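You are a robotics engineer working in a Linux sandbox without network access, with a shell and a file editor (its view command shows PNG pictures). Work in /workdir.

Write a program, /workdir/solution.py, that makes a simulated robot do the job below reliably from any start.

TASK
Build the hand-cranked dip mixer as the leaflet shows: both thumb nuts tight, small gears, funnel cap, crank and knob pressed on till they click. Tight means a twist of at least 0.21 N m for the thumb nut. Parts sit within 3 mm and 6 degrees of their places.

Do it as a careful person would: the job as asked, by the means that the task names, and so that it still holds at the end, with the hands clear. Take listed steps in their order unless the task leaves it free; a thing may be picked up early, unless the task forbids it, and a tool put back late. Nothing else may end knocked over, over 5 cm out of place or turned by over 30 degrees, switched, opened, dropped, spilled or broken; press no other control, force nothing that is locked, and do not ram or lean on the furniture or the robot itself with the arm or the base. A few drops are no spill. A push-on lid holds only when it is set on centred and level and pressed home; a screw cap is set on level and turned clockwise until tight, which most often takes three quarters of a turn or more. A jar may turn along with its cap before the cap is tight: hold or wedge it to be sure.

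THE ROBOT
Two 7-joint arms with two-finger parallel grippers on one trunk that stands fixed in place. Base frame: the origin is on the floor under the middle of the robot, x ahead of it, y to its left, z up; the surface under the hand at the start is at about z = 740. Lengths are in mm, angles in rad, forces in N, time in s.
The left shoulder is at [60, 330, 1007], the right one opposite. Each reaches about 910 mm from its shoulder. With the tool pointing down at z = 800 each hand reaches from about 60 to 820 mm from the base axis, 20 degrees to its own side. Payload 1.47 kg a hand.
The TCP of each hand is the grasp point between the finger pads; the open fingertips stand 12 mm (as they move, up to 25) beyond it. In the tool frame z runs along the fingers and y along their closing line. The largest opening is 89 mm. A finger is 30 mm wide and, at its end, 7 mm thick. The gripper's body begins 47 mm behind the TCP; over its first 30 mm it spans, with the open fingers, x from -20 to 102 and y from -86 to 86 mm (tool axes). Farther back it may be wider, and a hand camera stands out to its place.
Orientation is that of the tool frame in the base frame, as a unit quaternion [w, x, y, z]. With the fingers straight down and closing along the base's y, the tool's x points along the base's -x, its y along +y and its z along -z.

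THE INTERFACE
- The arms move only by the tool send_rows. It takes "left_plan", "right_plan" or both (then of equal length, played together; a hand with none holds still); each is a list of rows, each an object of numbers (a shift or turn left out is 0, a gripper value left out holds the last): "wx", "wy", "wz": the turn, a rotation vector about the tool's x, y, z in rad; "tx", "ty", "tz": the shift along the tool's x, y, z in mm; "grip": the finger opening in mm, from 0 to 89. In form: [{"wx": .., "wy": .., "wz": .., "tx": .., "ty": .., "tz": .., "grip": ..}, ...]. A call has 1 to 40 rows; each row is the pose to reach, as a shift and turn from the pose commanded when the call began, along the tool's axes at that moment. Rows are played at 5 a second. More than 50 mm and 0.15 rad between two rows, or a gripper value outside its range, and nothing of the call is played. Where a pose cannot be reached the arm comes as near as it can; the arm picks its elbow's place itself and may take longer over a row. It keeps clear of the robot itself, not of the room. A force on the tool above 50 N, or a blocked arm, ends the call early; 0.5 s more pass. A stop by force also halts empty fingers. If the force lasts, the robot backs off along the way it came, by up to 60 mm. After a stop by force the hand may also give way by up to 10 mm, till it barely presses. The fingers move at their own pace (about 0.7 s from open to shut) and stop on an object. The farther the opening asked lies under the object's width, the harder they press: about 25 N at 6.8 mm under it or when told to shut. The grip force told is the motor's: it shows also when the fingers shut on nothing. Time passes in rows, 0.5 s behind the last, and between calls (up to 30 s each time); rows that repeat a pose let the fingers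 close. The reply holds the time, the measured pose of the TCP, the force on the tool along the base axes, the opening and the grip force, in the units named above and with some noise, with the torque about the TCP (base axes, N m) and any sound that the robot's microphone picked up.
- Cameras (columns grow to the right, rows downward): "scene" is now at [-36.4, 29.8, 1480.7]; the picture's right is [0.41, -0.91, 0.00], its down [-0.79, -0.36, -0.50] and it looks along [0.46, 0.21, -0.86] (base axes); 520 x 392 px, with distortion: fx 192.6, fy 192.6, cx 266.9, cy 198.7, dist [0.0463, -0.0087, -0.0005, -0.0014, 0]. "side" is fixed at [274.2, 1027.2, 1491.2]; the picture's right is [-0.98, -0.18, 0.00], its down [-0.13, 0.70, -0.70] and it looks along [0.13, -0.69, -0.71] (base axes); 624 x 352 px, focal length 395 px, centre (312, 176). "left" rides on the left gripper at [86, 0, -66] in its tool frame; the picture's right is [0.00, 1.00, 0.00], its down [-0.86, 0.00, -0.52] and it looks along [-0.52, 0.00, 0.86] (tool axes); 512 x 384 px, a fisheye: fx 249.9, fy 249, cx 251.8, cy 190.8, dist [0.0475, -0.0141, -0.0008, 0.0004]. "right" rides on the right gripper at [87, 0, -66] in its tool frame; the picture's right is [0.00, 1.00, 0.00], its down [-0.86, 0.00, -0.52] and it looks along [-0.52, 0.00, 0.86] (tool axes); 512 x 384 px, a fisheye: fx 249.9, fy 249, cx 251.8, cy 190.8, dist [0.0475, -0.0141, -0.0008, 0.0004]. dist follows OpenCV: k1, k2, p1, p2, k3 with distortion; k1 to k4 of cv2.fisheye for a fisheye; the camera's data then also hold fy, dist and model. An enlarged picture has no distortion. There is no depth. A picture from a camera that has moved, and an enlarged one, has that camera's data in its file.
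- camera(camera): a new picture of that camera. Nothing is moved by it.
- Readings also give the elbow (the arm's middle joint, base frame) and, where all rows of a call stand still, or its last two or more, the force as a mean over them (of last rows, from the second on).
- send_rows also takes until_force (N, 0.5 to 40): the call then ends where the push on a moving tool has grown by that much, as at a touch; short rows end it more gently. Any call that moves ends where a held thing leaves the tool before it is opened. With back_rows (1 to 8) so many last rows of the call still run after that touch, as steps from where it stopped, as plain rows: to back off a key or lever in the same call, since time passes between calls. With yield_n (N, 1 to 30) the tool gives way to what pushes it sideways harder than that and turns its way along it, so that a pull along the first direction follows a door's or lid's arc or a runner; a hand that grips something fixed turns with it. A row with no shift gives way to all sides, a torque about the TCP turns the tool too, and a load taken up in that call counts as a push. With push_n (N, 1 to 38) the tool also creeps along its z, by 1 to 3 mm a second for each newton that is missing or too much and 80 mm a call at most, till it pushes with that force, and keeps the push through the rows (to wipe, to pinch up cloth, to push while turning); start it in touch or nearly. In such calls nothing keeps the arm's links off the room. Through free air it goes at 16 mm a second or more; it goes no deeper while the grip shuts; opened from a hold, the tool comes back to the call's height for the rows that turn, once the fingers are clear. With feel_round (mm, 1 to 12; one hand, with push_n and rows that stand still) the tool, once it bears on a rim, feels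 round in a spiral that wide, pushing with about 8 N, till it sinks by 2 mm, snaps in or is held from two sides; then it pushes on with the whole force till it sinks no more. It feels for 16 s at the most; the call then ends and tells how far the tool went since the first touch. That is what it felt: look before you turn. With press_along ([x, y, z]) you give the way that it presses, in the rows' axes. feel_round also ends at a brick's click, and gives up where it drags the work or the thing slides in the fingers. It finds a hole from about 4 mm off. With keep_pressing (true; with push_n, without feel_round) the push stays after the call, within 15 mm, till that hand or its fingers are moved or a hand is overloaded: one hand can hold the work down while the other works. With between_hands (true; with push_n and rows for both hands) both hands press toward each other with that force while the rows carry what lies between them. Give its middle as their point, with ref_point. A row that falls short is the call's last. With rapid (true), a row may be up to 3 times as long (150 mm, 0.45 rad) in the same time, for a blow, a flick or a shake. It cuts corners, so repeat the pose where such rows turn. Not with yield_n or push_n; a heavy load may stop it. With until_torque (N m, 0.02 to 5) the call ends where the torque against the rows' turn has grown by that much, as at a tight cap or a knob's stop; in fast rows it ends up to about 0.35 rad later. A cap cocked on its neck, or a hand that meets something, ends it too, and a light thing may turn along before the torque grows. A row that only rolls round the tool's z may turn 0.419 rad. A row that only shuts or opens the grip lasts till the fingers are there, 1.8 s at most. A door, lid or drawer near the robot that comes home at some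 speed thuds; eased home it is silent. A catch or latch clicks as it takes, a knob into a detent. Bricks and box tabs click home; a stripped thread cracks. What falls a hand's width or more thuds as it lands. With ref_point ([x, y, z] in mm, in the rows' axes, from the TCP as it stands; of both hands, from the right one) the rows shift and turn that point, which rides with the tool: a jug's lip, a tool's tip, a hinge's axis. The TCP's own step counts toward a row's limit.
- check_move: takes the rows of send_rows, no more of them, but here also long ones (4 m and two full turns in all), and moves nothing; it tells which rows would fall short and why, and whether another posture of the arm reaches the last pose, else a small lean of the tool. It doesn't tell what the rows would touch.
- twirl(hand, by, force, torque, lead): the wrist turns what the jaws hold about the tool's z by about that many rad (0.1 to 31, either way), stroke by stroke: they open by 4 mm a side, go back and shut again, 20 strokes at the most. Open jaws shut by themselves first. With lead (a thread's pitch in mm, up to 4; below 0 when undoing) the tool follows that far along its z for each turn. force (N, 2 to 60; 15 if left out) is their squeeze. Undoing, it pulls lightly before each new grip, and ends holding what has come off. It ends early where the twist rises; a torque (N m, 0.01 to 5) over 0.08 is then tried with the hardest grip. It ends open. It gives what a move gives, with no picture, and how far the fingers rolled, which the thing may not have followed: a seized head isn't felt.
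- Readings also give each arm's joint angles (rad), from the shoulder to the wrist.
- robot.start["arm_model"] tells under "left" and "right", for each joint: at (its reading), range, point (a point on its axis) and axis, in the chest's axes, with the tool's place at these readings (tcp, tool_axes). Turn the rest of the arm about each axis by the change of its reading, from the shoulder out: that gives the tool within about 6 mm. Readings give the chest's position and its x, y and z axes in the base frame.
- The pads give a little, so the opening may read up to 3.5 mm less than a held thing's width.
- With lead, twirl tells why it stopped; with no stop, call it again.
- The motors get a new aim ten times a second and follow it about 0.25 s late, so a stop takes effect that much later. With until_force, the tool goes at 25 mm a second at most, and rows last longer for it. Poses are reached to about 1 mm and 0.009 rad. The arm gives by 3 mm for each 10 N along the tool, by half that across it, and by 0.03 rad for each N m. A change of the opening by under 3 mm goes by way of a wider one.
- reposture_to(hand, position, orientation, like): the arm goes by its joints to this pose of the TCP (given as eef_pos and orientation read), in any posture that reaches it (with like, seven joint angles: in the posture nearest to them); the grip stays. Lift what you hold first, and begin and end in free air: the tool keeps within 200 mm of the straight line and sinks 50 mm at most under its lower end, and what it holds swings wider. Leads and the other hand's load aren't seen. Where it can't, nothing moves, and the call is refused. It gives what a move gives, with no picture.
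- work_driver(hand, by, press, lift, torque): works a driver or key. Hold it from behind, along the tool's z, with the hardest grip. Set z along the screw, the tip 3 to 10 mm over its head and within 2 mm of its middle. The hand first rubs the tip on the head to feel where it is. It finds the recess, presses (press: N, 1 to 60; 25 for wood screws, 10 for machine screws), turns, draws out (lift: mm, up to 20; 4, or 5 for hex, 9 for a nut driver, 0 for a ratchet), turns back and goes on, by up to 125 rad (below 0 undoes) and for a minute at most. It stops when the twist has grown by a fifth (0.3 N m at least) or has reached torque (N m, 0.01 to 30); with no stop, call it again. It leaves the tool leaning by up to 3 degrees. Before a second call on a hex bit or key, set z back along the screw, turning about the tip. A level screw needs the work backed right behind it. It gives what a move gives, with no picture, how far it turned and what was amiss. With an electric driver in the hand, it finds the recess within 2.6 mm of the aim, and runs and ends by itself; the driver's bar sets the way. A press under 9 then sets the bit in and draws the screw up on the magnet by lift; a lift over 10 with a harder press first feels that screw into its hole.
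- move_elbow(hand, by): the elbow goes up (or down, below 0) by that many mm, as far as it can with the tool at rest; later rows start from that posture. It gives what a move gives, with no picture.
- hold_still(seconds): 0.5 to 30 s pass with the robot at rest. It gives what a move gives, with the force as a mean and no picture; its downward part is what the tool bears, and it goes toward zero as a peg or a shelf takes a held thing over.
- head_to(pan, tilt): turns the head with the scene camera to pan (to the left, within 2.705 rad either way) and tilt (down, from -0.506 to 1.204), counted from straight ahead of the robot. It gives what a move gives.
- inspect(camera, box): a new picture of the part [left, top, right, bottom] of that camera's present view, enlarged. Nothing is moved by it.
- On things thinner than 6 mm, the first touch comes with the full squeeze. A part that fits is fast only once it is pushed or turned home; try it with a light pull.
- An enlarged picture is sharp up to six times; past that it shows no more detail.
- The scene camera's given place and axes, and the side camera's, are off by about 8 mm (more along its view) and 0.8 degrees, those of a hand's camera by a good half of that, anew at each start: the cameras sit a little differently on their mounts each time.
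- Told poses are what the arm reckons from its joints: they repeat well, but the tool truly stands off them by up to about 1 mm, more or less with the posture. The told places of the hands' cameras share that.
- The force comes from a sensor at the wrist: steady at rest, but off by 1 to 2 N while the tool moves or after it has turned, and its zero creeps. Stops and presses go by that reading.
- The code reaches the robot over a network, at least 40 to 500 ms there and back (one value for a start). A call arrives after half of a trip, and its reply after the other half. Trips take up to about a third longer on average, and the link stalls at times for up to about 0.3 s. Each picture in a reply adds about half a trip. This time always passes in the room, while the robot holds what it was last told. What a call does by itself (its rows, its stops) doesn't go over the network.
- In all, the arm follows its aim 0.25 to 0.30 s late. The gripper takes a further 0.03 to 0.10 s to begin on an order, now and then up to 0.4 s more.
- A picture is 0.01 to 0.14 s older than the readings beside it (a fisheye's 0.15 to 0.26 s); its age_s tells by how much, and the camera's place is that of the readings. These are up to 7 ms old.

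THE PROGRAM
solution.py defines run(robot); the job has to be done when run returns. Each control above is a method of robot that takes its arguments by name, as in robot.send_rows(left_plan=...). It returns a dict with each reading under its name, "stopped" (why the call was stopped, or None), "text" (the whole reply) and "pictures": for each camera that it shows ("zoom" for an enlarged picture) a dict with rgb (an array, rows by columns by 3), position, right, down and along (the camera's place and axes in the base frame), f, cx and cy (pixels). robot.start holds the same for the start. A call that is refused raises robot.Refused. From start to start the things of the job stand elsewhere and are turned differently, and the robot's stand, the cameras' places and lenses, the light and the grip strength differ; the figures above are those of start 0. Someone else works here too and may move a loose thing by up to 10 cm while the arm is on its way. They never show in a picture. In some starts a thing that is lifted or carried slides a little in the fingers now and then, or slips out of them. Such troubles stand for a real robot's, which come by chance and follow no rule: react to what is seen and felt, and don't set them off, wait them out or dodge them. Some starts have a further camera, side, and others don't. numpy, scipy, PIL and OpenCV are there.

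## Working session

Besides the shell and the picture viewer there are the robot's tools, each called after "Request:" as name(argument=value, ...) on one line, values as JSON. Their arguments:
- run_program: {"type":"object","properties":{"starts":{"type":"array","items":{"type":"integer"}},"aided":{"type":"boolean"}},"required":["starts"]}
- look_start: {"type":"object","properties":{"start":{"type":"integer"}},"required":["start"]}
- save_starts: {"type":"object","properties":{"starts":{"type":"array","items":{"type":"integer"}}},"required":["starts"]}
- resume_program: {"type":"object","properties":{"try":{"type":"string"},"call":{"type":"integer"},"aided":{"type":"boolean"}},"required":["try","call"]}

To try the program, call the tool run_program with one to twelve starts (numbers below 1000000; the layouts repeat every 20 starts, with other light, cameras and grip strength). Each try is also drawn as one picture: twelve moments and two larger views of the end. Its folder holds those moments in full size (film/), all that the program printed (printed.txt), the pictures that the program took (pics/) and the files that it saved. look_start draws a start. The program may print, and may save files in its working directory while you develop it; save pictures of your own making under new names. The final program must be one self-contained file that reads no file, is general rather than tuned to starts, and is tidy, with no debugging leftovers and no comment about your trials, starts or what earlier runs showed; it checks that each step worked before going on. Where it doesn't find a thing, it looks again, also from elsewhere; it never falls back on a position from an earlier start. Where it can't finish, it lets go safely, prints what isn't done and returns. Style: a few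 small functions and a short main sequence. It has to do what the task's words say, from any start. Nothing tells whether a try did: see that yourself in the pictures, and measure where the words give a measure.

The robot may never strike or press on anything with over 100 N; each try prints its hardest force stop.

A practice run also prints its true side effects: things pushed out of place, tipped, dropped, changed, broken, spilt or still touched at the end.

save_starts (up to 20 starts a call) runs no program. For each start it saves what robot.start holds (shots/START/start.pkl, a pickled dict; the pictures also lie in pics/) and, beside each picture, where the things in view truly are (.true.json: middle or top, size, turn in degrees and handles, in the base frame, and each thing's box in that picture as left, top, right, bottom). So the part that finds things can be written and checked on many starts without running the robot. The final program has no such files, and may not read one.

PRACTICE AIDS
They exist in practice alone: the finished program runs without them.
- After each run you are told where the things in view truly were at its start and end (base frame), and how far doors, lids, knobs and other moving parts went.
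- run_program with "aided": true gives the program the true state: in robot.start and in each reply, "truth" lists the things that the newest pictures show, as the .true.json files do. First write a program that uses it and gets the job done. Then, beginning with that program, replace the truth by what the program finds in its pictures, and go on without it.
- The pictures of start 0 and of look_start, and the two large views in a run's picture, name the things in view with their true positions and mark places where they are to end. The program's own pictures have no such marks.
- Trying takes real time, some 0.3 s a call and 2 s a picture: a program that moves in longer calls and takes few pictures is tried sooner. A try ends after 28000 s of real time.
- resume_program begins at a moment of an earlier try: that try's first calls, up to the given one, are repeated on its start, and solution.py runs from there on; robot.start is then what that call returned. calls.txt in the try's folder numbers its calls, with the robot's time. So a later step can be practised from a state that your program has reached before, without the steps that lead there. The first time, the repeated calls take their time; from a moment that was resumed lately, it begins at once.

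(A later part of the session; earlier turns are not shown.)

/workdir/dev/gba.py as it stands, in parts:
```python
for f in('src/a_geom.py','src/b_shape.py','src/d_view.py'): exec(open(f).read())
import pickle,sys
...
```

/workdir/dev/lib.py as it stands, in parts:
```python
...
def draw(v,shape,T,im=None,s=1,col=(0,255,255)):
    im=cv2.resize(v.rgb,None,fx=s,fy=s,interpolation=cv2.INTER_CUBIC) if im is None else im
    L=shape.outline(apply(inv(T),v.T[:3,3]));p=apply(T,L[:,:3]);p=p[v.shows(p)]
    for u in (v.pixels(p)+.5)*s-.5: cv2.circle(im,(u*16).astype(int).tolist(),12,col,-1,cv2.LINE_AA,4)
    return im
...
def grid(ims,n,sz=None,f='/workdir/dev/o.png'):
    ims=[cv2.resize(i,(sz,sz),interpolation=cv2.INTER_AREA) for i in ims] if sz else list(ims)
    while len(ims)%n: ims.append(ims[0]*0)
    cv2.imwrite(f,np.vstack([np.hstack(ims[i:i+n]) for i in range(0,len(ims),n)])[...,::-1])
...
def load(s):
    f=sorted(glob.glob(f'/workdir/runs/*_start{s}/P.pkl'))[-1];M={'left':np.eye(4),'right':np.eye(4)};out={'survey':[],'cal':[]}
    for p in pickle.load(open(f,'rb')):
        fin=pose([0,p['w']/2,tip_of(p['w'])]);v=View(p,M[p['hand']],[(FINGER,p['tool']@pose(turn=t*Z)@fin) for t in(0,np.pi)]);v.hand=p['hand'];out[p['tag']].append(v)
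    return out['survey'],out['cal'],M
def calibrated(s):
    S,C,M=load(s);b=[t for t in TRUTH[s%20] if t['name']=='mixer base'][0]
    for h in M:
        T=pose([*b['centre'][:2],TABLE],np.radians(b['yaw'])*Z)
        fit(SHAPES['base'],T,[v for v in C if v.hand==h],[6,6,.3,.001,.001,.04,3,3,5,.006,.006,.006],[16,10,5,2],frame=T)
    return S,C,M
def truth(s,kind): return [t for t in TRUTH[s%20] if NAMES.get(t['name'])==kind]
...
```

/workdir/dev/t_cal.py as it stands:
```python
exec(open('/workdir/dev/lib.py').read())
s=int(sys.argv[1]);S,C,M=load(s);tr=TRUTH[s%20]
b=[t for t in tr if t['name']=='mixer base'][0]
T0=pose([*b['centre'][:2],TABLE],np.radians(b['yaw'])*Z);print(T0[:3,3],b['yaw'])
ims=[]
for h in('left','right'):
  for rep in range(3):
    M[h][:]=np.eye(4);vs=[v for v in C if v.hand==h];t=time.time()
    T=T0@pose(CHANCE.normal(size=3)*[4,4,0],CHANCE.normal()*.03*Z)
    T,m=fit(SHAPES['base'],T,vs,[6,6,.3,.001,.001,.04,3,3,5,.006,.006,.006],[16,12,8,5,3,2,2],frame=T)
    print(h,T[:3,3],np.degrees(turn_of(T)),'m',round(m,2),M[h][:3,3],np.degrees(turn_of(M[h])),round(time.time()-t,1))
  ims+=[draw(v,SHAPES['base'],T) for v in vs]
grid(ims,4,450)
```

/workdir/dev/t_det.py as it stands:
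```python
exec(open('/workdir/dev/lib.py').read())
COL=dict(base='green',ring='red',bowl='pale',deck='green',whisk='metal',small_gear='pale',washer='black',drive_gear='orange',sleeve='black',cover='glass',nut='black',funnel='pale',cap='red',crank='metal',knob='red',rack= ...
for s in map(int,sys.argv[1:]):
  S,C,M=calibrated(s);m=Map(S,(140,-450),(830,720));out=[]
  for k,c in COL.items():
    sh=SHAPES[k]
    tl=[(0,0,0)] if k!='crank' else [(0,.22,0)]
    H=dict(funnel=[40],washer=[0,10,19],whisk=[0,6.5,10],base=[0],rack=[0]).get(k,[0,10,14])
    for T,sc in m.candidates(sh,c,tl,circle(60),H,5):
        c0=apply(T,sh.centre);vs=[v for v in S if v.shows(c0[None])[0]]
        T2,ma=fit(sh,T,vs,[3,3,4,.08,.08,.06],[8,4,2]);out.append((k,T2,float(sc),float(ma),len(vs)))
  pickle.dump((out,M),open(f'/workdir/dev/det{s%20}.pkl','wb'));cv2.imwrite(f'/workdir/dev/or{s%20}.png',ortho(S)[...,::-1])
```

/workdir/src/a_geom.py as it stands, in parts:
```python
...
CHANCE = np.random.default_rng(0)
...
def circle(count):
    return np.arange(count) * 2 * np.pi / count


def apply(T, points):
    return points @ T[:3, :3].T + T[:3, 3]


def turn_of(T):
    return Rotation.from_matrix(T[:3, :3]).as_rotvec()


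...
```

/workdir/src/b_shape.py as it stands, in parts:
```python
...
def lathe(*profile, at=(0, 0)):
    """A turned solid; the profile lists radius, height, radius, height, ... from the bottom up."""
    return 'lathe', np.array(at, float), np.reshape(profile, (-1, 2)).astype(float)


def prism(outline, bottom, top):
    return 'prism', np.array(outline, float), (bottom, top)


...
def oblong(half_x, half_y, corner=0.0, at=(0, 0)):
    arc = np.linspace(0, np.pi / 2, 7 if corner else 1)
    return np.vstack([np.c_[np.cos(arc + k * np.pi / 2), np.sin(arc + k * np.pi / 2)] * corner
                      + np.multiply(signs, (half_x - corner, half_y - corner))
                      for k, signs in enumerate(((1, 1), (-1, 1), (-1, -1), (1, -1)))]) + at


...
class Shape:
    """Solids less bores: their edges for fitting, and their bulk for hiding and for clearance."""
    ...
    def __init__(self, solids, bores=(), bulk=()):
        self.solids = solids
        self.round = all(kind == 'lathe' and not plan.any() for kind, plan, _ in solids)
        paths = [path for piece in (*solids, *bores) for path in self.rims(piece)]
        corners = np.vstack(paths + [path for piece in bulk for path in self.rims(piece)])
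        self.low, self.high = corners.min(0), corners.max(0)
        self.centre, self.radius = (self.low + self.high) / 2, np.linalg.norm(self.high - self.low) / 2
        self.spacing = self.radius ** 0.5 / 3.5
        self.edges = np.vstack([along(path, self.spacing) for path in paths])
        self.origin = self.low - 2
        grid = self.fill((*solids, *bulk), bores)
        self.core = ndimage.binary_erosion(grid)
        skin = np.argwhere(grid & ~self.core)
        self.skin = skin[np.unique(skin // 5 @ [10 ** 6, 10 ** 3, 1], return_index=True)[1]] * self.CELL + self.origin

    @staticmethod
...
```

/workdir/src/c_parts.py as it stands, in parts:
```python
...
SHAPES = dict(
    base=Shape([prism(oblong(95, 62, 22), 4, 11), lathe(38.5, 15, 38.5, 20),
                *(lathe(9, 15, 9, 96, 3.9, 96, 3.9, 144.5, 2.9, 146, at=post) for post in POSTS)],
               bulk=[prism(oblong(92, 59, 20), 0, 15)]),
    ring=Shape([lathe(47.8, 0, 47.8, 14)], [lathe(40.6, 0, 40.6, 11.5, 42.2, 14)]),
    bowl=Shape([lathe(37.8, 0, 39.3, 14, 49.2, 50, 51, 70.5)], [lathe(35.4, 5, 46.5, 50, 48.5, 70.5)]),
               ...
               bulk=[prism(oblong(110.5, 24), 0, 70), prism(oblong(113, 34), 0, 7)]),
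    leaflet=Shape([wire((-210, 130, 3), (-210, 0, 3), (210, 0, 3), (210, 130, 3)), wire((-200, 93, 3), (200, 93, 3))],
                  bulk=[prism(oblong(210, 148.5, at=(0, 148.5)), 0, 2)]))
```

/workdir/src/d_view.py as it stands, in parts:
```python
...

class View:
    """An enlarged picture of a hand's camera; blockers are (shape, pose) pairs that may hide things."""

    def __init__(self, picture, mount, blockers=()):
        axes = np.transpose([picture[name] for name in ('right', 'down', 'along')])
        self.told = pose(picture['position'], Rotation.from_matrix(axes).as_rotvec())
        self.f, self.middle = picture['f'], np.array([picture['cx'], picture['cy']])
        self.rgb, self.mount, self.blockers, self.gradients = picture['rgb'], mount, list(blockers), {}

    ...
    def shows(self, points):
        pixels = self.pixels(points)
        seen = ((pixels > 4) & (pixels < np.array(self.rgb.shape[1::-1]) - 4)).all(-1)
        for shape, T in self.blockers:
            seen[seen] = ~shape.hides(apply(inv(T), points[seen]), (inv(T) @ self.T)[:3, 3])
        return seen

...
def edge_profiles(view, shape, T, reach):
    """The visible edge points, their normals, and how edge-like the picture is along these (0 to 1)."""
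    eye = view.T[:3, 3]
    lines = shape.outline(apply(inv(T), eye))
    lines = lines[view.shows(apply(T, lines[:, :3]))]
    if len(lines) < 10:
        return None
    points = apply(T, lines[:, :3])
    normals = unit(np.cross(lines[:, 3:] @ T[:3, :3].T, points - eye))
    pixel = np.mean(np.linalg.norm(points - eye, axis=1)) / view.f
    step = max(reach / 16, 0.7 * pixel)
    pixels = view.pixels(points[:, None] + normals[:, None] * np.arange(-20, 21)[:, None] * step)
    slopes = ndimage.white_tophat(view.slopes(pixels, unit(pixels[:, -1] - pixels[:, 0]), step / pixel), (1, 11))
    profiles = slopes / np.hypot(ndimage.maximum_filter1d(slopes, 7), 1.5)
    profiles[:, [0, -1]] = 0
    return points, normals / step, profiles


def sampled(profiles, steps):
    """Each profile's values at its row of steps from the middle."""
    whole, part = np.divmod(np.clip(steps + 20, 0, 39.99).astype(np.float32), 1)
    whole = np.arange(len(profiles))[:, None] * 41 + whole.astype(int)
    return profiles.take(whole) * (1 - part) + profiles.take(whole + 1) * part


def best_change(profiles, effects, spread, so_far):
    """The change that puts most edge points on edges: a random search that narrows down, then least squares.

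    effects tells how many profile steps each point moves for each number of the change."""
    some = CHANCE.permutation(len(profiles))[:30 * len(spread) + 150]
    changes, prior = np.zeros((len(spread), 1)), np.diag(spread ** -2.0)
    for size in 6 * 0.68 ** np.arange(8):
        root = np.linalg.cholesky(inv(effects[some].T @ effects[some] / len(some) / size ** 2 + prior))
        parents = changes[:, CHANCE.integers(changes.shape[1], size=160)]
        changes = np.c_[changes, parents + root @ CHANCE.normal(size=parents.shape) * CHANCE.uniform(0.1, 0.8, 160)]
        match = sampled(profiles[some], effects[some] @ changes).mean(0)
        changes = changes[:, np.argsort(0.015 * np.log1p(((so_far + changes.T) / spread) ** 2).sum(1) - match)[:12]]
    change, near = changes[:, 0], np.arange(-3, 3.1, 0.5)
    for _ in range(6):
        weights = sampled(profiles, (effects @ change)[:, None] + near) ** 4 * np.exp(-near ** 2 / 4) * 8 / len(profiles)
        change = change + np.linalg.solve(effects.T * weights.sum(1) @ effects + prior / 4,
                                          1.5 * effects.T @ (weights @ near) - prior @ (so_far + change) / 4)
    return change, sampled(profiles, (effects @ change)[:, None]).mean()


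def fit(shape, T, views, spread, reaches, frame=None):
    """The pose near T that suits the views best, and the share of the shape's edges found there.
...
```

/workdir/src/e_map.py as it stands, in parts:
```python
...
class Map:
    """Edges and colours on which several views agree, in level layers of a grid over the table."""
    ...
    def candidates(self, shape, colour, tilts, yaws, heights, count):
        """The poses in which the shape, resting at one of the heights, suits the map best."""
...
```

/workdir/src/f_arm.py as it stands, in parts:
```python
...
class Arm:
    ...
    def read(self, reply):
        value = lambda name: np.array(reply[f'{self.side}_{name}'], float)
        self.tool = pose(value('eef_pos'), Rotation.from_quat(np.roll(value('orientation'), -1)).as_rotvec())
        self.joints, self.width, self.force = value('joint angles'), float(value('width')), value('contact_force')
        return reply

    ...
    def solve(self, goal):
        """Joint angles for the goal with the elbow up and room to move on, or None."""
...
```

Request:
run_program(starts=[32,33,34,35,36,37,39], aided=true)

```text
start 32: the program ran to its end; ended at 187 s after 139 calls; force stops 0; side effects: none; picture: runs/012_start32/film.png
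truly, at the start (base frame, mm): mixer base middle [445.0, 220.0, 813.0], turned -90.0 degrees; bowl ring middle [348.0, 389.0, 747.0], turned -75.0 degrees; dip bowl middle [502.0, 391.0, 775.0], turned -99.0 degrees; gear deck middle [404.0, 548.0, 776.0], turned -164.0 degrees; mixer whisk middle [581.0, -46.0, 785.0], turned 18.0 degrees; mixer whisk middle [536.0, -218.0, 785.0], turned -9.0 degrees; thrust washer middle [435.0, 53.0, 761.0], turned -90.0 degrees; drive gear middle [319.0, 139.0, 768.0], turned 156.0 degrees; spacer sleeve middle [310.0, -246.0, 752.0], turned 50.0 degrees; spacer sleeve middle [351.0, -247.0, 752.0], turned -174.0 degrees; gear cover middle [627.0, 564.0, 765.0], turned -12.0 degrees; feed funnel middle [535.0, -130.0, 811.0], turned -90.0 degrees; small gear middle [256.0, -97.0, 749.0], turned -119.0 degrees; small gear middle [338.0, 255.0, 749.0], turned -164.0 degrees; thumb nut middle [455.0, -243.0, 748.0], turned -142.0 degrees; thumb nut middle [325.0, -79.0, 758.0], turned -93.0 degrees
truly, at the end (base frame, mm): mixer base middle [445.0, 220.0, 813.0], turned -90.0 degrees; bowl ring middle [348.0, 389.0, 747.0], turned -75.0 degrees; dip bowl middle [502.0, 391.0, 775.0], turned -99.0 degrees; gear deck middle [404.0, 548.0, 776.0], turned -164.0 degrees; mixer whisk middle [581.0, -46.0, 785.0], turned 18.0 degrees; mixer whisk middle [536.0, -218.0, 785.0], turned -9.0 degrees; thrust washer middle [435.0, 53.0, 761.0], turned -90.0 degrees; drive gear middle [319.0, 139.0, 768.0], turned 156.0 degrees; spacer sleeve middle [310.0, -246.0, 752.0], turned 50.0 degrees; spacer sleeve middle [351.0, -247.0, 752.0], turned -174.0 degrees; gear cover middle [627.0, 564.0, 765.0], turned -12.0 degrees; feed funnel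 middle [535.0, -130.0, 811.0], turned -90.0 degrees; small gear middle [256.0, -97.0, 749.0], turned -119.0 degrees; small gear middle [338.0, 255.0, 749.0], turned -164.0 degrees; thumb nut middle [455.0, -243.0, 748.0], turned -142.0 degrees; thumb nut middle [325.0, -79.0, 758.0], turned -93.0 degrees
t 120.8
left 0 [True, True, True, True, True, True]
right 0.2 [True, True, True, True, True, True]
t 187.2

start 33: the program ran to its end; ended at 143 s after 139 calls; force stops 0; side effects: none; picture: runs/012_start33/film.png
truly, at the start (base frame, mm): mixer base middle [431.0, 126.0, 813.0], turned -94.0 degrees; bowl ring middle [311.0, 303.0, 747.0], turned 77.0 degrees; dip bowl middle [506.0, 308.0, 775.0], turned -91.0 degrees; gear deck middle [313.0, 473.0, 776.0], turned -90.0 degrees; mixer whisk middle [596.0, 162.0, 785.0], turned 44.0 degrees; mixer whisk middle [597.0, -24.0, 785.0], turned 19.0 degrees; thrust washer middle [435.0, -47.0, 761.0], turned -90.0 degrees; drive gear middle [349.0, -314.0, 774.0], turned -78.0 degrees; spacer sleeve middle [320.0, 10.0, 752.0], turned 176.0 degrees; spacer sleeve middle [363.0, -176.0, 762.0], turned 77.0 degrees; gear cover middle [463.0, 474.0, 765.0], turned -90.0 degrees; feed funnel middle [558.0, -251.0, 811.0], turned -88.0 degrees; small gear middle [558.0, 98.0, 749.0], turned 153.0 degrees; small gear middle [376.0, -45.0, 759.0], turned 68.0 degrees; thumb nut middle [478.0, -348.0, 748.0], turned 158.0 degrees; thumb nut middle [266.0, -197.0, 748.0], turned 103.0 degrees
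truly, at the end (base frame, mm): mixer base middle [431.0, 126.0, 813.0], turned -94.0 degrees; bowl ring middle [311.0, 303.0, 747.0], turned 77.0 degrees; dip bowl middle [506.0, 308.0, 775.0], turned -91.0 degrees; gear deck middle [313.0, 473.0, 776.0], turned -90.0 degrees; mixer whisk middle [596.0, 162.0, 785.0], turned 44.0 degrees; mixer whisk middle [597.0, -24.0, 785.0], turned 19.0 degrees; thrust washer middle [435.0, -47.0, 761.0], turned -90.0 degrees; drive gear middle [349.0, -314.0, 774.0], turned -78.0 degrees; spacer sleeve middle [320.0, 10.0, 752.0], turned 176.0 degrees; spacer sleeve middle [363.0, -176.0, 762.0], turned 77.0 degrees; gear cover middle [463.0, 474.0, 765.0], turned -90.0 degrees; feed funnel middle [558.0, -251.0, 811.0], turned -88.0 degrees; small gear middle [558.0, 98.0, 749.0], turned 153.0 degrees; small gear middle [376.0, -45.0, 759.0], turned 68.0 degrees; thumb nut middle [478.0, -348.0, 748.0], turned 158.0 degrees; thumb nut middle [266.0, -197.0, 748.0], turned 103.0 degrees
t 88.3
left 0 [True, True, True, True, True, True]
right 0 [True, True, True, True, True, True]
t 143.2

start 34: the program ran to its end; ended at 168 s after 139 calls; force stops 0; side effects: none; picture: runs/012_start34/film.png
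truly, at the start (base frame, mm): mixer base middle [524.0, 207.0, 813.0], turned -95.0 degrees; bowl ring middle [374.0, 398.0, 747.0], turned -8.0 degrees; dip bowl middle [596.0, 391.0, 775.0], turned -91.0 degrees; gear deck middle [392.0, 454.0, 776.0], turned 12.0 degrees; mixer whisk middle [698.0, -162.0, 785.0], turned 127.0 degrees; mixer whisk middle [671.0, 116.0, 785.0], turned -120.0 degrees; thrust washer middle [485.0, 53.0, 761.0], turned -90.0 degrees; drive gear middle [360.0, -110.0, 778.0], turned -31.0 degrees; spacer sleeve middle [302.0, 186.0, 763.0], turned 142.0 degrees; spacer sleeve middle [428.0, -233.0, 752.0], turned -22.0 degrees; gear cover middle [576.0, 554.0, 765.0], turned -92.0 degrees; feed funnel middle [585.0, -130.0, 811.0], turned -90.0 degrees; small gear middle [407.0, 277.0, 749.0], turned 118.0 degrees; small gear middle [497.0, -241.0, 749.0], turned 43.0 degrees; thumb nut middle [701.0, -77.0, 748.0], turned -62.0 degrees; thumb nut middle [324.0, 103.0, 748.0], turned -28.0 degrees
truly, at the end (base frame, mm): mixer base middle [524.0, 207.0, 813.0], turned -95.0 degrees; bowl ring middle [374.0, 398.0, 747.0], turned -8.0 degrees; dip bowl middle [596.0, 391.0, 775.0], turned -91.0 degrees; gear deck middle [392.0, 454.0, 776.0], turned 12.0 degrees; mixer whisk middle [698.0, -162.0, 785.0], turned 127.0 degrees; mixer whisk middle [671.0, 116.0, 785.0], turned -120.0 degrees; thrust washer middle [485.0, 53.0, 761.0], turned -90.0 degrees; drive gear middle [360.0, -110.0, 778.0], turned -31.0 degrees; spacer sleeve middle [302.0, 186.0, 763.0], turned 142.0 degrees; spacer sleeve middle [428.0, -233.0, 752.0], turned -22.0 degrees; gear cover middle [576.0, 554.0, 765.0], turned -92.0 degrees; feed funnel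 middle [585.0, -130.0, 811.0], turned -90.0 degrees; small gear middle [407.0, 277.0, 749.0], turned 118.0 degrees; small gear middle [497.0, -241.0, 749.0], turned 43.0 degrees; thumb nut middle [701.0, -77.0, 748.0], turned -62.0 degrees; thumb nut middle [324.0, 103.0, 748.0], turned -28.0 degrees
t 105.0
left 0 [True, True, True, True, True, True]
right 0.2 [True, True, True, True, True, True]
t 167.5

start 35: the program ran to its end; ended at 167 s after 139 calls; force stops 0; side effects: none; picture: runs/012_start35/film.png
truly, at the start (base frame, mm): mixer base middle [445.0, 170.0, 813.0], turned -90.0 degrees; bowl ring middle [264.0, 364.0, 747.0], turned 110.0 degrees; dip bowl middle [501.0, 356.0, 775.0], turned -96.0 degrees; gear deck middle [419.0, 535.0, 776.0], turned -28.0 degrees; mixer whisk middle [555.0, 239.0, 785.0], turned -81.0 degrees; mixer whisk middle [645.0, -100.0, 785.0], turned -138.0 degrees; thrust washer middle [435.0, 3.0, 761.0], turned -90.0 degrees; drive gear middle [418.0, -197.0, 778.0], turned -90.0 degrees; spacer sleeve middle [259.0, -185.0, 752.0], turned -94.0 degrees; spacer sleeve middle [447.0, 50.0, 752.0], turned 69.0 degrees; gear cover middle [597.0, 528.0, 765.0], turned -88.0 degrees; feed funnel middle [540.0, -174.0, 811.0], turned -88.0 degrees; small gear middle [339.0, 128.0, 749.0], turned -36.0 degrees; small gear middle [380.0, -30.0, 759.0], turned 77.0 degrees; thumb nut middle [324.0, 194.0, 748.0], turned -131.0 degrees; thumb nut middle [244.0, -244.0, 748.0], turned -46.0 degrees
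truly, at the end (base frame, mm): mixer base middle [445.0, 170.0, 813.0], turned -90.0 degrees; bowl ring middle [264.0, 364.0, 747.0], turned 110.0 degrees; dip bowl middle [501.0, 356.0, 775.0], turned -96.0 degrees; gear deck middle [419.0, 535.0, 776.0], turned -28.0 degrees; mixer whisk middle [555.0, 239.0, 785.0], turned -81.0 degrees; mixer whisk middle [645.0, -100.0, 785.0], turned -138.0 degrees; thrust washer middle [435.0, 3.0, 761.0], turned -90.0 degrees; drive gear middle [418.0, -197.0, 778.0], turned -90.0 degrees; spacer sleeve middle [259.0, -185.0, 752.0], turned -94.0 degrees; spacer sleeve middle [447.0, 50.0, 752.0], turned 69.0 degrees; gear cover middle [597.0, 528.0, 765.0], turned -88.0 degrees; feed funnel middle [540.0, -174.0, 811.0], turned -88.0 degrees; small gear middle [339.0, 128.0, 749.0], turned -36.0 degrees; small gear middle [380.0, -30.0, 759.0], turned 77.0 degrees; thumb nut middle [324.0, 194.0, 748.0], turned -131.0 degrees; thumb nut middle [244.0, -244.0, 748.0], turned -46.0 degrees
t 106.1
left 0 [True, True, True, True, True, True]
right 0 [True, True, True, True, True, True]
t 166.9

start 36: the program ran to its end; ended at 188 s after 139 calls; force stops 0; side effects: none; picture: runs/012_start36/film.png
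truly, at the start (base frame, mm): mixer base middle [398.0, 98.0, 813.0], turned -90.0 degrees; bowl ring middle [257.0, 61.0, 747.0], turned -73.0 degrees; dip bowl middle [484.0, 287.0, 775.0], turned -93.0 degrees; gear deck middle [236.0, 419.0, 776.0], turned 67.0 degrees; mixer whisk middle [572.0, -304.0, 785.0], turned -173.0 degrees; mixer whisk middle [542.0, -244.0, 785.0], turned 113.0 degrees; thrust washer middle [385.0, -47.0, 761.0], turned -90.0 degrees; drive gear middle [223.0, -162.0, 774.0], turned 50.0 degrees; spacer sleeve middle [309.0, -55.0, 762.0], turned -109.0 degrees; spacer sleeve middle [523.0, 80.0, 752.0], turned -165.0 degrees; gear cover middle [475.0, 473.0, 765.0], turned -129.0 degrees; feed funnel middle [471.0, -251.0, 811.0], turned -94.0 degrees; small gear middle [198.0, -47.0, 749.0], turned -173.0 degrees; small gear middle [283.0, 241.0, 761.0], turned 77.0 degrees; thumb nut middle [217.0, -329.0, 748.0], turned 21.0 degrees; thumb nut middle [447.0, -344.0, 748.0], turned 121.0 degrees
truly, at the end (base frame, mm): mixer base middle [398.0, 98.0, 813.0], turned -90.0 degrees; bowl ring middle [257.0, 61.0, 747.0], turned -73.0 degrees; dip bowl middle [484.0, 287.0, 775.0], turned -93.0 degrees; gear deck middle [236.0, 419.0, 776.0], turned 67.0 degrees; mixer whisk middle [572.0, -304.0, 785.0], turned -173.0 degrees; mixer whisk middle [542.0, -244.0, 785.0], turned 113.0 degrees; thrust washer middle [385.0, -47.0, 761.0], turned -90.0 degrees; drive gear middle [223.0, -162.0, 774.0], turned 50.0 degrees; spacer sleeve middle [309.0, -55.0, 762.0], turned -109.0 degrees; spacer sleeve middle [523.0, 80.0, 752.0], turned -165.0 degrees; gear cover middle [475.0, 473.0, 765.0], turned -129.0 degrees; feed funnel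 middle [471.0, -251.0, 811.0], turned -94.0 degrees; small gear middle [198.0, -47.0, 749.0], turned -173.0 degrees; small gear middle [283.0, 241.0, 761.0], turned 77.0 degrees; thumb nut middle [217.0, -329.0, 748.0], turned 21.0 degrees; thumb nut middle [447.0, -344.0, 748.0], turned 121.0 degrees
t 122.0
left 0 [True, True, True, True, True, True]
right 0 [True, True, True, True, True, True]
t 188.3

start 37: the program ran to its end; ended at 167 s after 139 calls; force stops 0; side effects: none; picture: runs/012_start37/film.png
truly, at the start (base frame, mm): mixer base middle [495.0, 170.0, 813.0], turned -90.0 degrees; bowl ring middle [420.0, 338.0, 747.0], turned 15.0 degrees; dip bowl middle [594.0, 375.0, 775.0], turned -10.0 degrees; gear deck middle [416.0, 493.0, 776.0], turned 77.0 degrees; mixer whisk middle [646.0, 103.0, 785.0], turned -114.0 degrees; mixer whisk middle [744.0, -192.0, 785.0], turned -71.0 degrees; thrust washer middle [485.0, 3.0, 761.0], turned -90.0 degrees; drive gear middle [578.0, -276.0, 768.0], turned 175.0 degrees; spacer sleeve middle [392.0, 162.0, 752.0], turned -142.0 degrees; spacer sleeve middle [387.0, 225.0, 752.0], turned -62.0 degrees; gear cover middle [598.0, 562.0, 765.0], turned 98.0 degrees; feed funnel middle [580.0, -186.0, 811.0], turned -91.0 degrees; small gear middle [312.0, -159.0, 749.0], turned 47.0 degrees; small gear middle [303.0, -28.0, 749.0], turned -147.0 degrees; thumb nut middle [308.0, -216.0, 748.0], turned -143.0 degrees; thumb nut middle [502.0, -64.0, 758.0], turned 146.0 degrees
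truly, at the end (base frame, mm): mixer base middle [495.0, 170.0, 813.0], turned -90.0 degrees; bowl ring middle [420.0, 338.0, 747.0], turned 15.0 degrees; dip bowl middle [594.0, 375.0, 775.0], turned -10.0 degrees; gear deck middle [416.0, 493.0, 776.0], turned 77.0 degrees; mixer whisk middle [646.0, 103.0, 785.0], turned -114.0 degrees; mixer whisk middle [744.0, -192.0, 785.0], turned -71.0 degrees; thrust washer middle [485.0, 3.0, 761.0], turned -90.0 degrees; drive gear middle [578.0, -276.0, 768.0], turned 175.0 degrees; spacer sleeve middle [392.0, 162.0, 752.0], turned -142.0 degrees; spacer sleeve middle [387.0, 225.0, 752.0], turned -62.0 degrees; gear cover middle [598.0, 562.0, 765.0], turned 98.0 degrees; feed funnel middle [580.0, -186.0, 811.0], turned -91.0 degrees; small gear middle [312.0, -159.0, 749.0], turned 47.0 degrees; small gear middle [303.0, -28.0, 749.0], turned -147.0 degrees; thumb nut middle [308.0, -216.0, 748.0], turned -143.0 degrees; thumb nut middle [502.0, -64.0, 758.0], turned 146.0 degrees
t 105.8
left 0 [True, True, True, True, True, True]
right 0.2 [True, True, True, True, True, True]
t 167.2

start 39: the program ran to its end; ended at 183 s after 139 calls; force stops 0; side effects: none; picture: runs/012_start39/film.png
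truly, at the start (base frame, mm): mixer base middle [419.0, 157.0, 813.0], turned -95.0 degrees; bowl ring middle [298.0, 350.0, 747.0], turned 72.0 degrees; dip bowl middle [534.0, 335.0, 775.0], turned -86.0 degrees; gear deck middle [257.0, 556.0, 776.0], turned -3.0 degrees; mixer whisk middle [682.0, -133.0, 785.0], turned -44.0 degrees; mixer whisk middle [303.0, 101.0, 785.0], turned -140.0 degrees; thrust washer middle [385.0, 3.0, 761.0], turned -90.0 degrees; drive gear middle [420.0, -285.0, 768.0], turned 84.0 degrees; spacer sleeve middle [236.0, 101.0, 752.0], turned 101.0 degrees; spacer sleeve middle [627.0, -108.0, 752.0], turned -83.0 degrees; gear cover middle [479.0, 473.0, 763.0], turned 4.0 degrees; feed funnel middle [508.0, -181.0, 811.0], turned -86.0 degrees; small gear middle [222.0, 151.0, 749.0], turned 76.0 degrees; small gear middle [280.0, 171.0, 749.0], turned 104.0 degrees; thumb nut middle [219.0, -112.0, 748.0], turned -25.0 degrees; thumb nut middle [401.0, -169.0, 758.0], turned 179.0 degrees
truly, at the end (base frame, mm): mixer base middle [419.0, 157.0, 813.0], turned -95.0 degrees; bowl ring middle [298.0, 350.0, 747.0], turned 72.0 degrees; dip bowl middle [534.0, 335.0, 775.0], turned -86.0 degrees; gear deck middle [257.0, 556.0, 776.0], turned -3.0 degrees; mixer whisk middle [682.0, -133.0, 785.0], turned -44.0 degrees; mixer whisk middle [303.0, 101.0, 785.0], turned -140.0 degrees; thrust washer middle [385.0, 3.0, 761.0], turned -90.0 degrees; drive gear middle [420.0, -285.0, 768.0], turned 84.0 degrees; spacer sleeve middle [236.0, 101.0, 752.0], turned 101.0 degrees; spacer sleeve middle [627.0, -108.0, 752.0], turned -83.0 degrees; gear cover middle [479.0, 473.0, 763.0], turned 4.0 degrees; feed funnel middle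 [508.0, -181.0, 811.0], turned -86.0 degrees; small gear middle [222.0, 151.0, 749.0], turned 76.0 degrees; small gear middle [280.0, 171.0, 749.0], turned 104.0 degrees; thumb nut middle [219.0, -112.0, 748.0], turned -25.0 degrees; thumb nut middle [401.0, -169.0, 758.0], turned 179.0 degrees
t 117.7
left 0 [True, True, True, True, True, True]
right 0 [True, True, True, True, True, True]
t 182.6
```

```bash
cd /workdir; cat /tmp/a.log /tmp/b.log; cat >> dev/lib.py <<'E'
STARTS=[40,21,22,43,24,25,46,27,28,29,30,31,32,33,34,35,36,37,38,39]
E
export OMP_NUM_THREADS=1 OPENBLAS_NUM_THREADS=1
python3 dev/t_det.py 32 33 34 35 & python3 dev/t_det.py 36 37 39; wait
cat > dev/t_det2.py <<'E'
exec(open('/workdir/dev/lib.py').read())
D={s:pickle.load(open(f'dev/det{s}.pkl','rb'))[0] for s in range(20)}
for k in SHAPES:
    good=[];bad=[];miss=[]
    for s in D:
        c=[d for d in D[s] if d[0]==k];tr=truth(s,k);used=set()
        if not tr and c: tr=[dict(centre=apply(max(c,key=lambda d:d[2]*d[3])[1],SHAPES[k].centre),tilt=0)]
        for t in tr:
            e=[np.linalg.norm(apply(d[1],SHAPES[k].centre)-t['centre']) for d in c]
            if e and min(e)<4.5: i=int(np.argmin(e));good.append((c[i][2]*c[i][3],s,c[i][2],c[i][3]));used.add(i)
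            else: miss.append((s,t['tilt'],round(min(e,default=99))))
        for i,d in enumerate(c):
            if i not in used and all(np.linalg.norm(apply(d[1],SHAPES[k].centre)-t['centre'])>SHAPES[k].radius*.7 for t in tr): bad.append((d[2]*d[3],s,d[2],d[3]))
    f=lambda L:' '.join(f'{s}:{a:.2f}/{b:.2f}' for _,s,a,b in L)
    if good: print(k,'\n  good',f(sorted(good)[:4]),'med',f([sorted(good)[len(good)//2]]),'\n  bad',f(sorted(bad)[::-1][:4]),'miss',miss)
E
python3 dev/t_det2.py
```

```text
base 
  good 0:0.57/0.47 2:0.55/0.52 8:0.53/0.57 10:0.59/0.51 med 19:0.57/0.60 
  bad 18:0.31/0.29 1:0.32/0.26 6:0.29/0.28 10:0.26/0.30 miss []
ring 
  good 11:0.13/0.37 7:0.17/0.39 14:0.22/0.45 18:0.26/0.48 med 3:0.69/0.73 
  bad  miss []
bowl 
  good 11:0.49/0.45 8:0.48/0.51 7:0.46/0.54 6:0.50/0.52 med 0:0.51/0.52 
  bad 16:0.15/0.27 8:0.16/0.20 11:0.13/0.24 9:0.16/0.20 miss []
deck 
  good 11:0.37/0.71 8:0.36/0.75 5:0.35/0.82 10:0.39/0.74 med 6:0.44/0.81 
  bad 16:0.29/0.30 15:0.28/0.28 17:0.27/0.28 1:0.28/0.27 miss []
whisk 
  good 2:0.34/0.46 14:0.40/0.49 6:0.42/0.51 2:0.41/0.51 med 14:0.46/0.65 
  bad 3:0.24/0.40 3:0.21/0.36 5:0.20/0.35 16:0.22/0.30 miss [(0, 85, 204), (18, 77, 99)]
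small_gear 
  good 13:0.23/0.58 15:0.29/0.63 2:0.33/0.59 14:0.31/0.67 med 11:0.36/0.79 
  bad 10:0.26/0.49 10:0.17/0.69 10:0.17/0.67 17:0.20/0.56 miss [(3, 43, 8)]
washer 
  good 3:0.48/0.44 2:0.50/0.45 13:0.49/0.49 15:0.51/0.49 med 4:0.55/0.53 
  bad 10:0.41/0.44 4:0.39/0.43 11:0.38/0.43 10:0.35/0.45 miss []
drive_gear 
  good 4:0.14/0.46 9:0.17/0.62 16:0.16/0.72 2:0.27/0.44 med 1:0.38/0.56 
  bad 5:0.09/0.24 miss [(13, 13, 7)]
sleeve 
  good 13:0.48/0.43 15:0.47/0.52 14:0.51/0.56 2:0.52/0.59 med 11:0.59/0.71 
  bad 14:0.23/0.43 18:0.24/0.40 6:0.24/0.38 4:0.26/0.33 miss [(3, 90, 181)]
cover 
  good 3:0.23/0.65 10:0.30/0.53 14:0.28/0.61 16:0.30/0.58 med 6:0.30/0.63 
  bad 16:0.22/0.36 9:0.18/0.43 16:0.24/0.33 5:0.21/0.36 miss []
nut 
  good 13:0.42/0.42 13:0.44/0.43 2:0.44/0.45 3:0.45/0.52 med 9:0.57/0.61 
  bad 19:0.53/0.55 10:0.47/0.53 17:0.47/0.53 18:0.46/0.53 miss []
funnel 
  good 7:0.23/0.58 13:0.33/0.47 6:0.30/0.56 10:0.25/0.72 med 2:0.33/0.70 
  bad 4:0.18/0.25 9:0.17/0.26 9:0.18/0.24 15:0.18/0.24 miss []
cap 
  good 18:0.17/0.34 4:0.29/0.63 7:0.41/0.45 14:0.32/0.58 med 6:0.73/0.67 
  bad 18:0.23/0.23 5:0.19/0.27 11:0.10/0.47 4:0.10/0.45 miss []
crank 
  good 6:0.26/0.29 14:0.25/0.43 16:0.30/0.49 9:0.30/0.58 med 19:0.43/0.53 
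  bad 11:0.30/0.31 10:0.30/0.30 11:0.30/0.29 5:0.28/0.28 miss []
knob 
  good 13:0.53/0.43 14:0.56/0.51 6:0.52/0.56 17:0.54/0.58 med 8:0.58/0.62 
  bad 18:0.27/0.39 11:0.24/0.39 6:0.25/0.35 2:0.23/0.37 miss []
rack 
  good 8:0.32/0.53 3:0.33/0.56 2:0.40/0.50 15:0.41/0.49 med 14:0.47/0.49 
  bad 8:0.22/0.22 8:0.21/0.21 8:0.20/0.22 8:0.21/0.21 miss []
```

```bash
cd /workdir; python3 - <<'E'
import cv2,numpy as np
ims=[]
for s in range(20):
    im=cv2.imread(f'dev/or{s}.png')[100:,1130:];im=cv2.resize(im,None,fx=.42,fy=.42,interpolation=cv2.INTER_AREA);cv2.putText(im,str(s),(5,25),0,.9,(0,255,255),2);ims.append(im)
ims.append(im*0)
cv2.imwrite('dev/o.png',np.vstack([np.hstack(ims[i:i+7]) for i in(0,7,14)]))
E
```

```text
(no output)
```

View /workdir/dev/o.png

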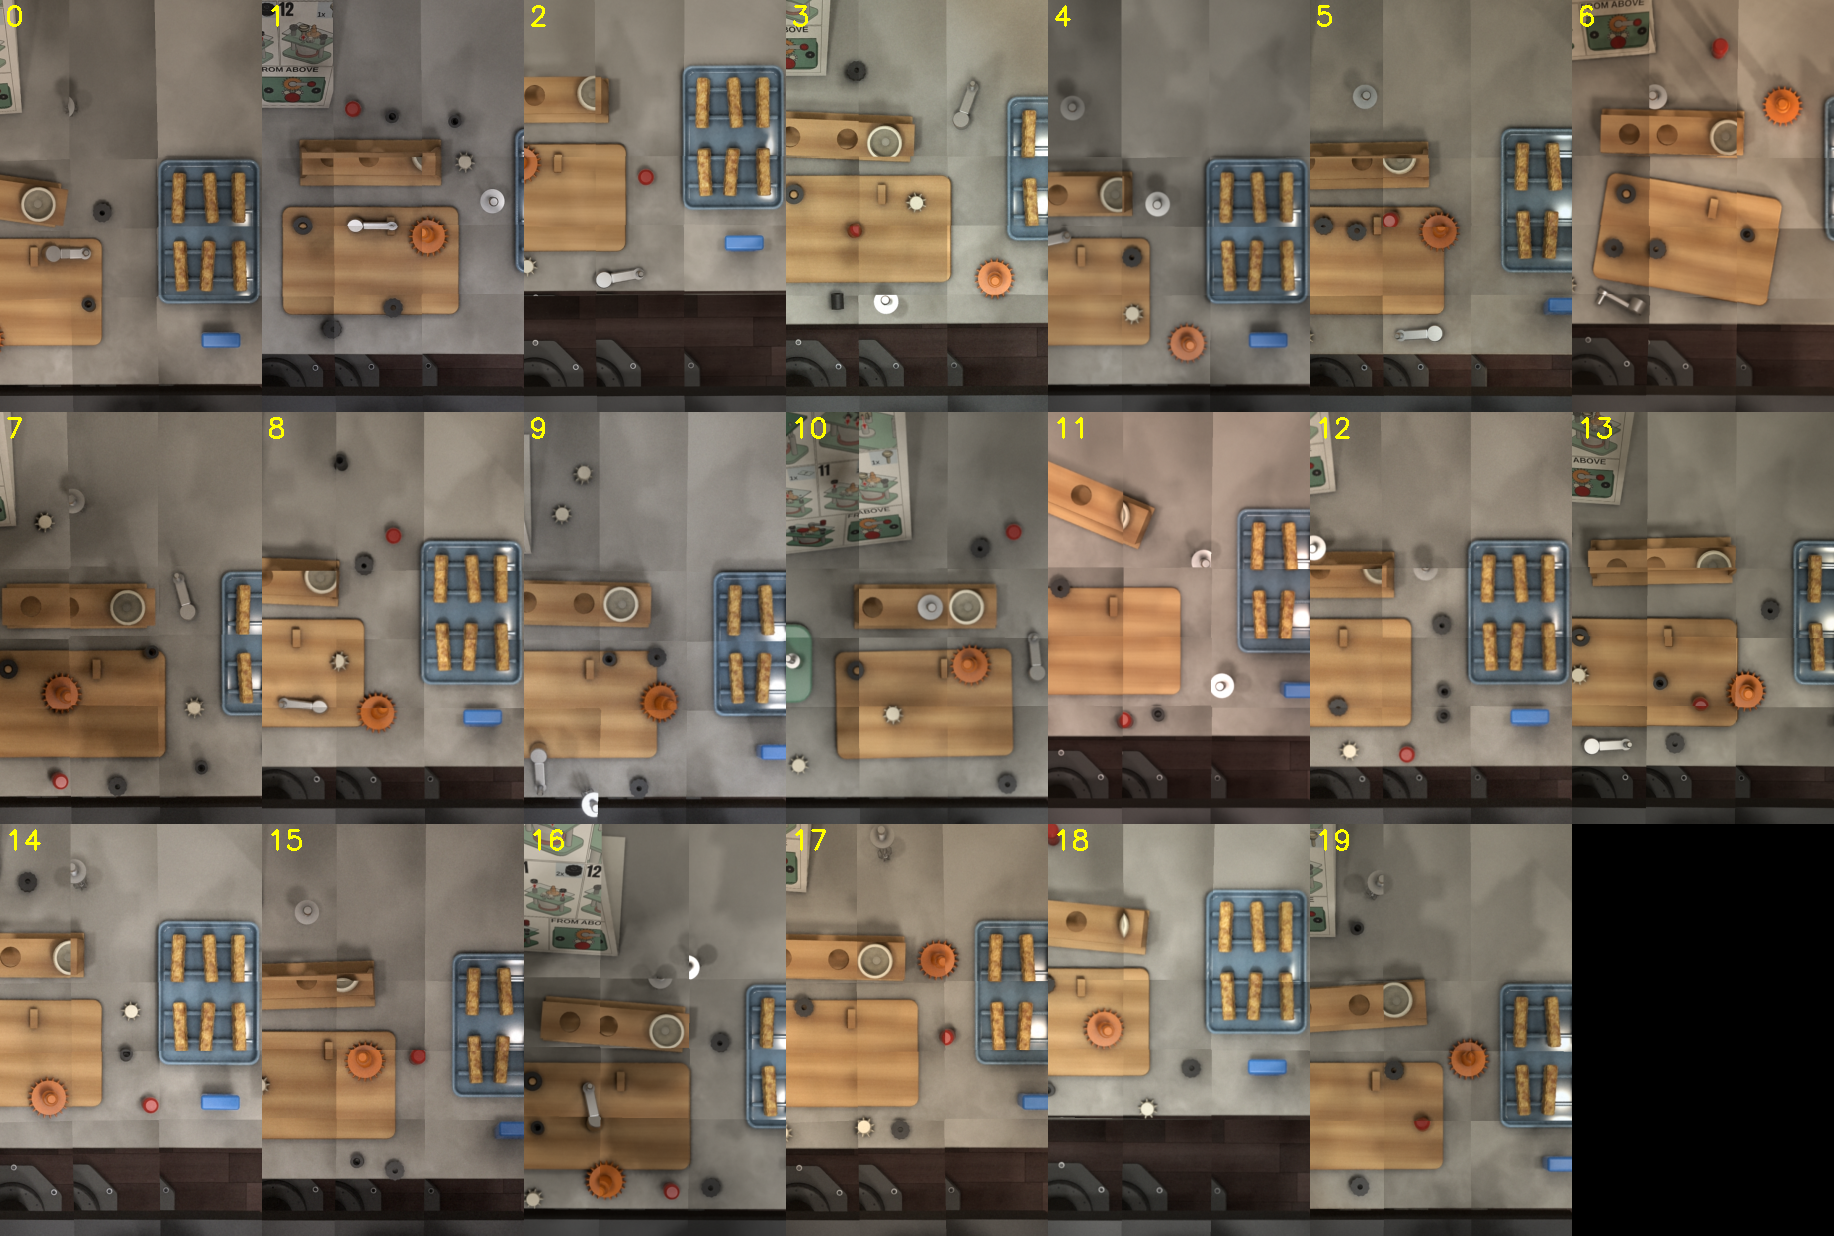

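```bash
cd /workdir; python3 - <<'E'
s=open('src/c_parts.py').read()
s=s.replace('''    leaflet=Shape(''','''    board=Shape([prism(oblong(139.5, 86, 12), 9, 10), prism(oblong(6, 15, at=(31, 54)), 10, 22)],
                bulk=[prism(oblong(139.5, 86, 12), 0, 10), lathe(9, 10, 9, 19, 5, 19, 5, 30, at=(-108, 54))]),
    rails=Shape([*(prism(oblong(6.5, 140, at=(x, 0)), 0, 14) for x in (-54, 54)),
                 *(prism(oblong(48, 8, at=(0, y)), 0, 8) for y in (-119.5, 119.5))]),
    leaflet=Shape(''')
open('src/c_parts.py','w').write(s)
s=open('src/d_view.py').read()
s=s.replace('''    return points, normals / step, profiles
''','''    return points, normals / step, profiles
''')
s=s.replace('''    change, near = changes[:, 0], np.arange(-3, 3.1, 0.5)
    for _ in range(6):
        weights = sampled(profiles, (effects @ change)[:, None] + near) ** 4 * np.exp(-near ** 2 / 4) * 8 / len(profiles)
        change = change + np.linalg.solve(effects.T * weights.sum(1) @ effects + prior / 4,
                                          1.5 * effects.T @ (weights @ near) - prior @ (so_far + change) / 4)
''','''    change, near = changes[:, 0], np.arange(-3, 3.1, 0.5)
    for _ in range(6):
        weights = sampled(profiles, (effects @ change)[:, None] + near) ** 4 * np.exp(-near ** 2 / 4) + 1e-9
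        weights /= weights.sum() * np.mean(np.sum(effects[:, :3] ** 2, axis=1)) * EDGE_ERROR ** 2
        change = change + np.linalg.solve(effects.T * weights.sum(1) @ effects + prior,
                                          1.5 * effects.T @ (weights @ near) - prior @ (so_far + change))
''')
s=s.replace('''class View:''','''EDGE_ERROR = 0.06


class View:''')
open('src/d_view.py','w').write(s)
s=open('src/b_shape.py').read()
s=s.replace('''        self.skin = skin[np.unique(skin // 5 @ [10 ** 6, 10 ** 3, 1], return_index=True)[1]] * self.CELL + self.origin
''','''        skin = skin[CHANCE.permutation(len(skin))]
        blocks = skin // (4 if self.radius < 60 else 8) @ [10 ** 6, 10 ** 3, 1]
        self.skin = skin[np.unique(blocks, return_index=True)[1]] * self.CELL + self.origin
''')
open('src/b_shape.py','w').write(s)
E
python3 dev/t_cal.py 38 | sed -n '2p;5p'
cat > dev/t_fx.py <<'E'
exec(open('/workdir/dev/lib.py').read())
print({k:len(v.skin) for k,v in SHAPES.items()})
ims=[]
for s in map(int,sys.argv[1:]):
  S,C,M=calibrated(s);m=Map(S,(140,-450),(830,720))
  for k,c,tl,ys,H in(('leaflet','pale',[(1.047,0,0)],np.arange(-.4,.4,.03)-np.pi/2,[4]),('board','wood',[(0,0,0)],circle(120),[0]),('rails','wood',[(0,0,0)],circle(120)[:60],[0])):
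    sh=SHAPES[k];t=time.time()
    for i,(T,sc) in enumerate(m.candidates(sh,c,tl,ys,H,2)):
        vs=[v for v in S if v.shows(apply(T,sh.edges[::20,:3])).mean()>.3]
        T2,ma=fit(sh,T,vs,[3,3,2,.01,.01,.03],[8,4,2]);print(s,k,T2[:3,3],np.degrees(turn_of(T2)),round(sc,2),round(ma,2),round(time.time()-t,1))
        if i==0: v=max(vs,key=lambda v:v.shows(apply(T,sh.edges[::20,:3])).mean());ims.append(draw(v,sh,T2))
grid(ims,3,500)
E
python3 dev/t_fx.py 38 24
```

```text
left [578.2  204.7  740.01] [ 0.02  0.01 12.95] m 0.64 [-6.97 -1.16  0.41] [0.03 0.16 0.25] 0.9
right [576.62 205.11 739.99] [ 0.01  0.01 12.85] m 0.59 [0.71 2.93 0.54] [0.08 0.31 0.12] 0.8
{'base': 4468, 'ring': 912, 'bowl': 2708, 'deck': 3003, 'whisk': 1549, 'small_gear': 774, 'washer': 424, 'drive_gear': 2865, 'sleeve': 764, 'cover': 2668, 'nut': 776, 'funnel': 2127, 'cap': 1456, 'crank': 1408, 'knob': 874, 'rack': 6035, 'board': 6792, 'rails': 2552, 'leaflet': 15900}
38 leaflet [752.84 210.86 744.76] [ 48.12 -44.58 -76.64] 0.4 0.81 8.8
38 leaflet [750.65 233.68 745.73] [ 48.66 -44.39 -76.6 ] 0.32 0.64 8.9
38 board [481.24 -54.59 737.7 ] [  0.23   0.99 -90.22] 0.65 0.65 2.0
38 board [535.19 -54.58 738.47] [ 0.39 -1.01 90.05] 0.32 0.3 2.2
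38 rails [584.6  592.68 738.49] [ 0.65 -0.75 89.1 ] 0.43 0.57 1.1
38 rails [568.63 592.98 738.41] [ 0.65 -0.9  89.08] 0.32 0.51 1.3
24 leaflet [577.77 279.79 743.44] [ 45.44 -47.84 -83.69] 0.27 0.64 8.5
24 leaflet [577.06 266.36 743.62] [ 45.63 -47.95 -83.66] 0.27 0.79 8.6
24 board [332.27 -54.74 738.03] [  0.1    1.57 -89.97] 0.67 0.64 1.8
24 board [363.67 -54.61 737.84] [ -0.57   1.9  -89.76] 0.42 0.45 2.1
24 rails [357.39 589.52 738.02] [ 0.4  -0.3  86.83] 0.31 0.48 1.2
24 rails [341.87 590.4  737.98] [ 0.4  -0.35 86.82] 0.27 0.44 1.4
```

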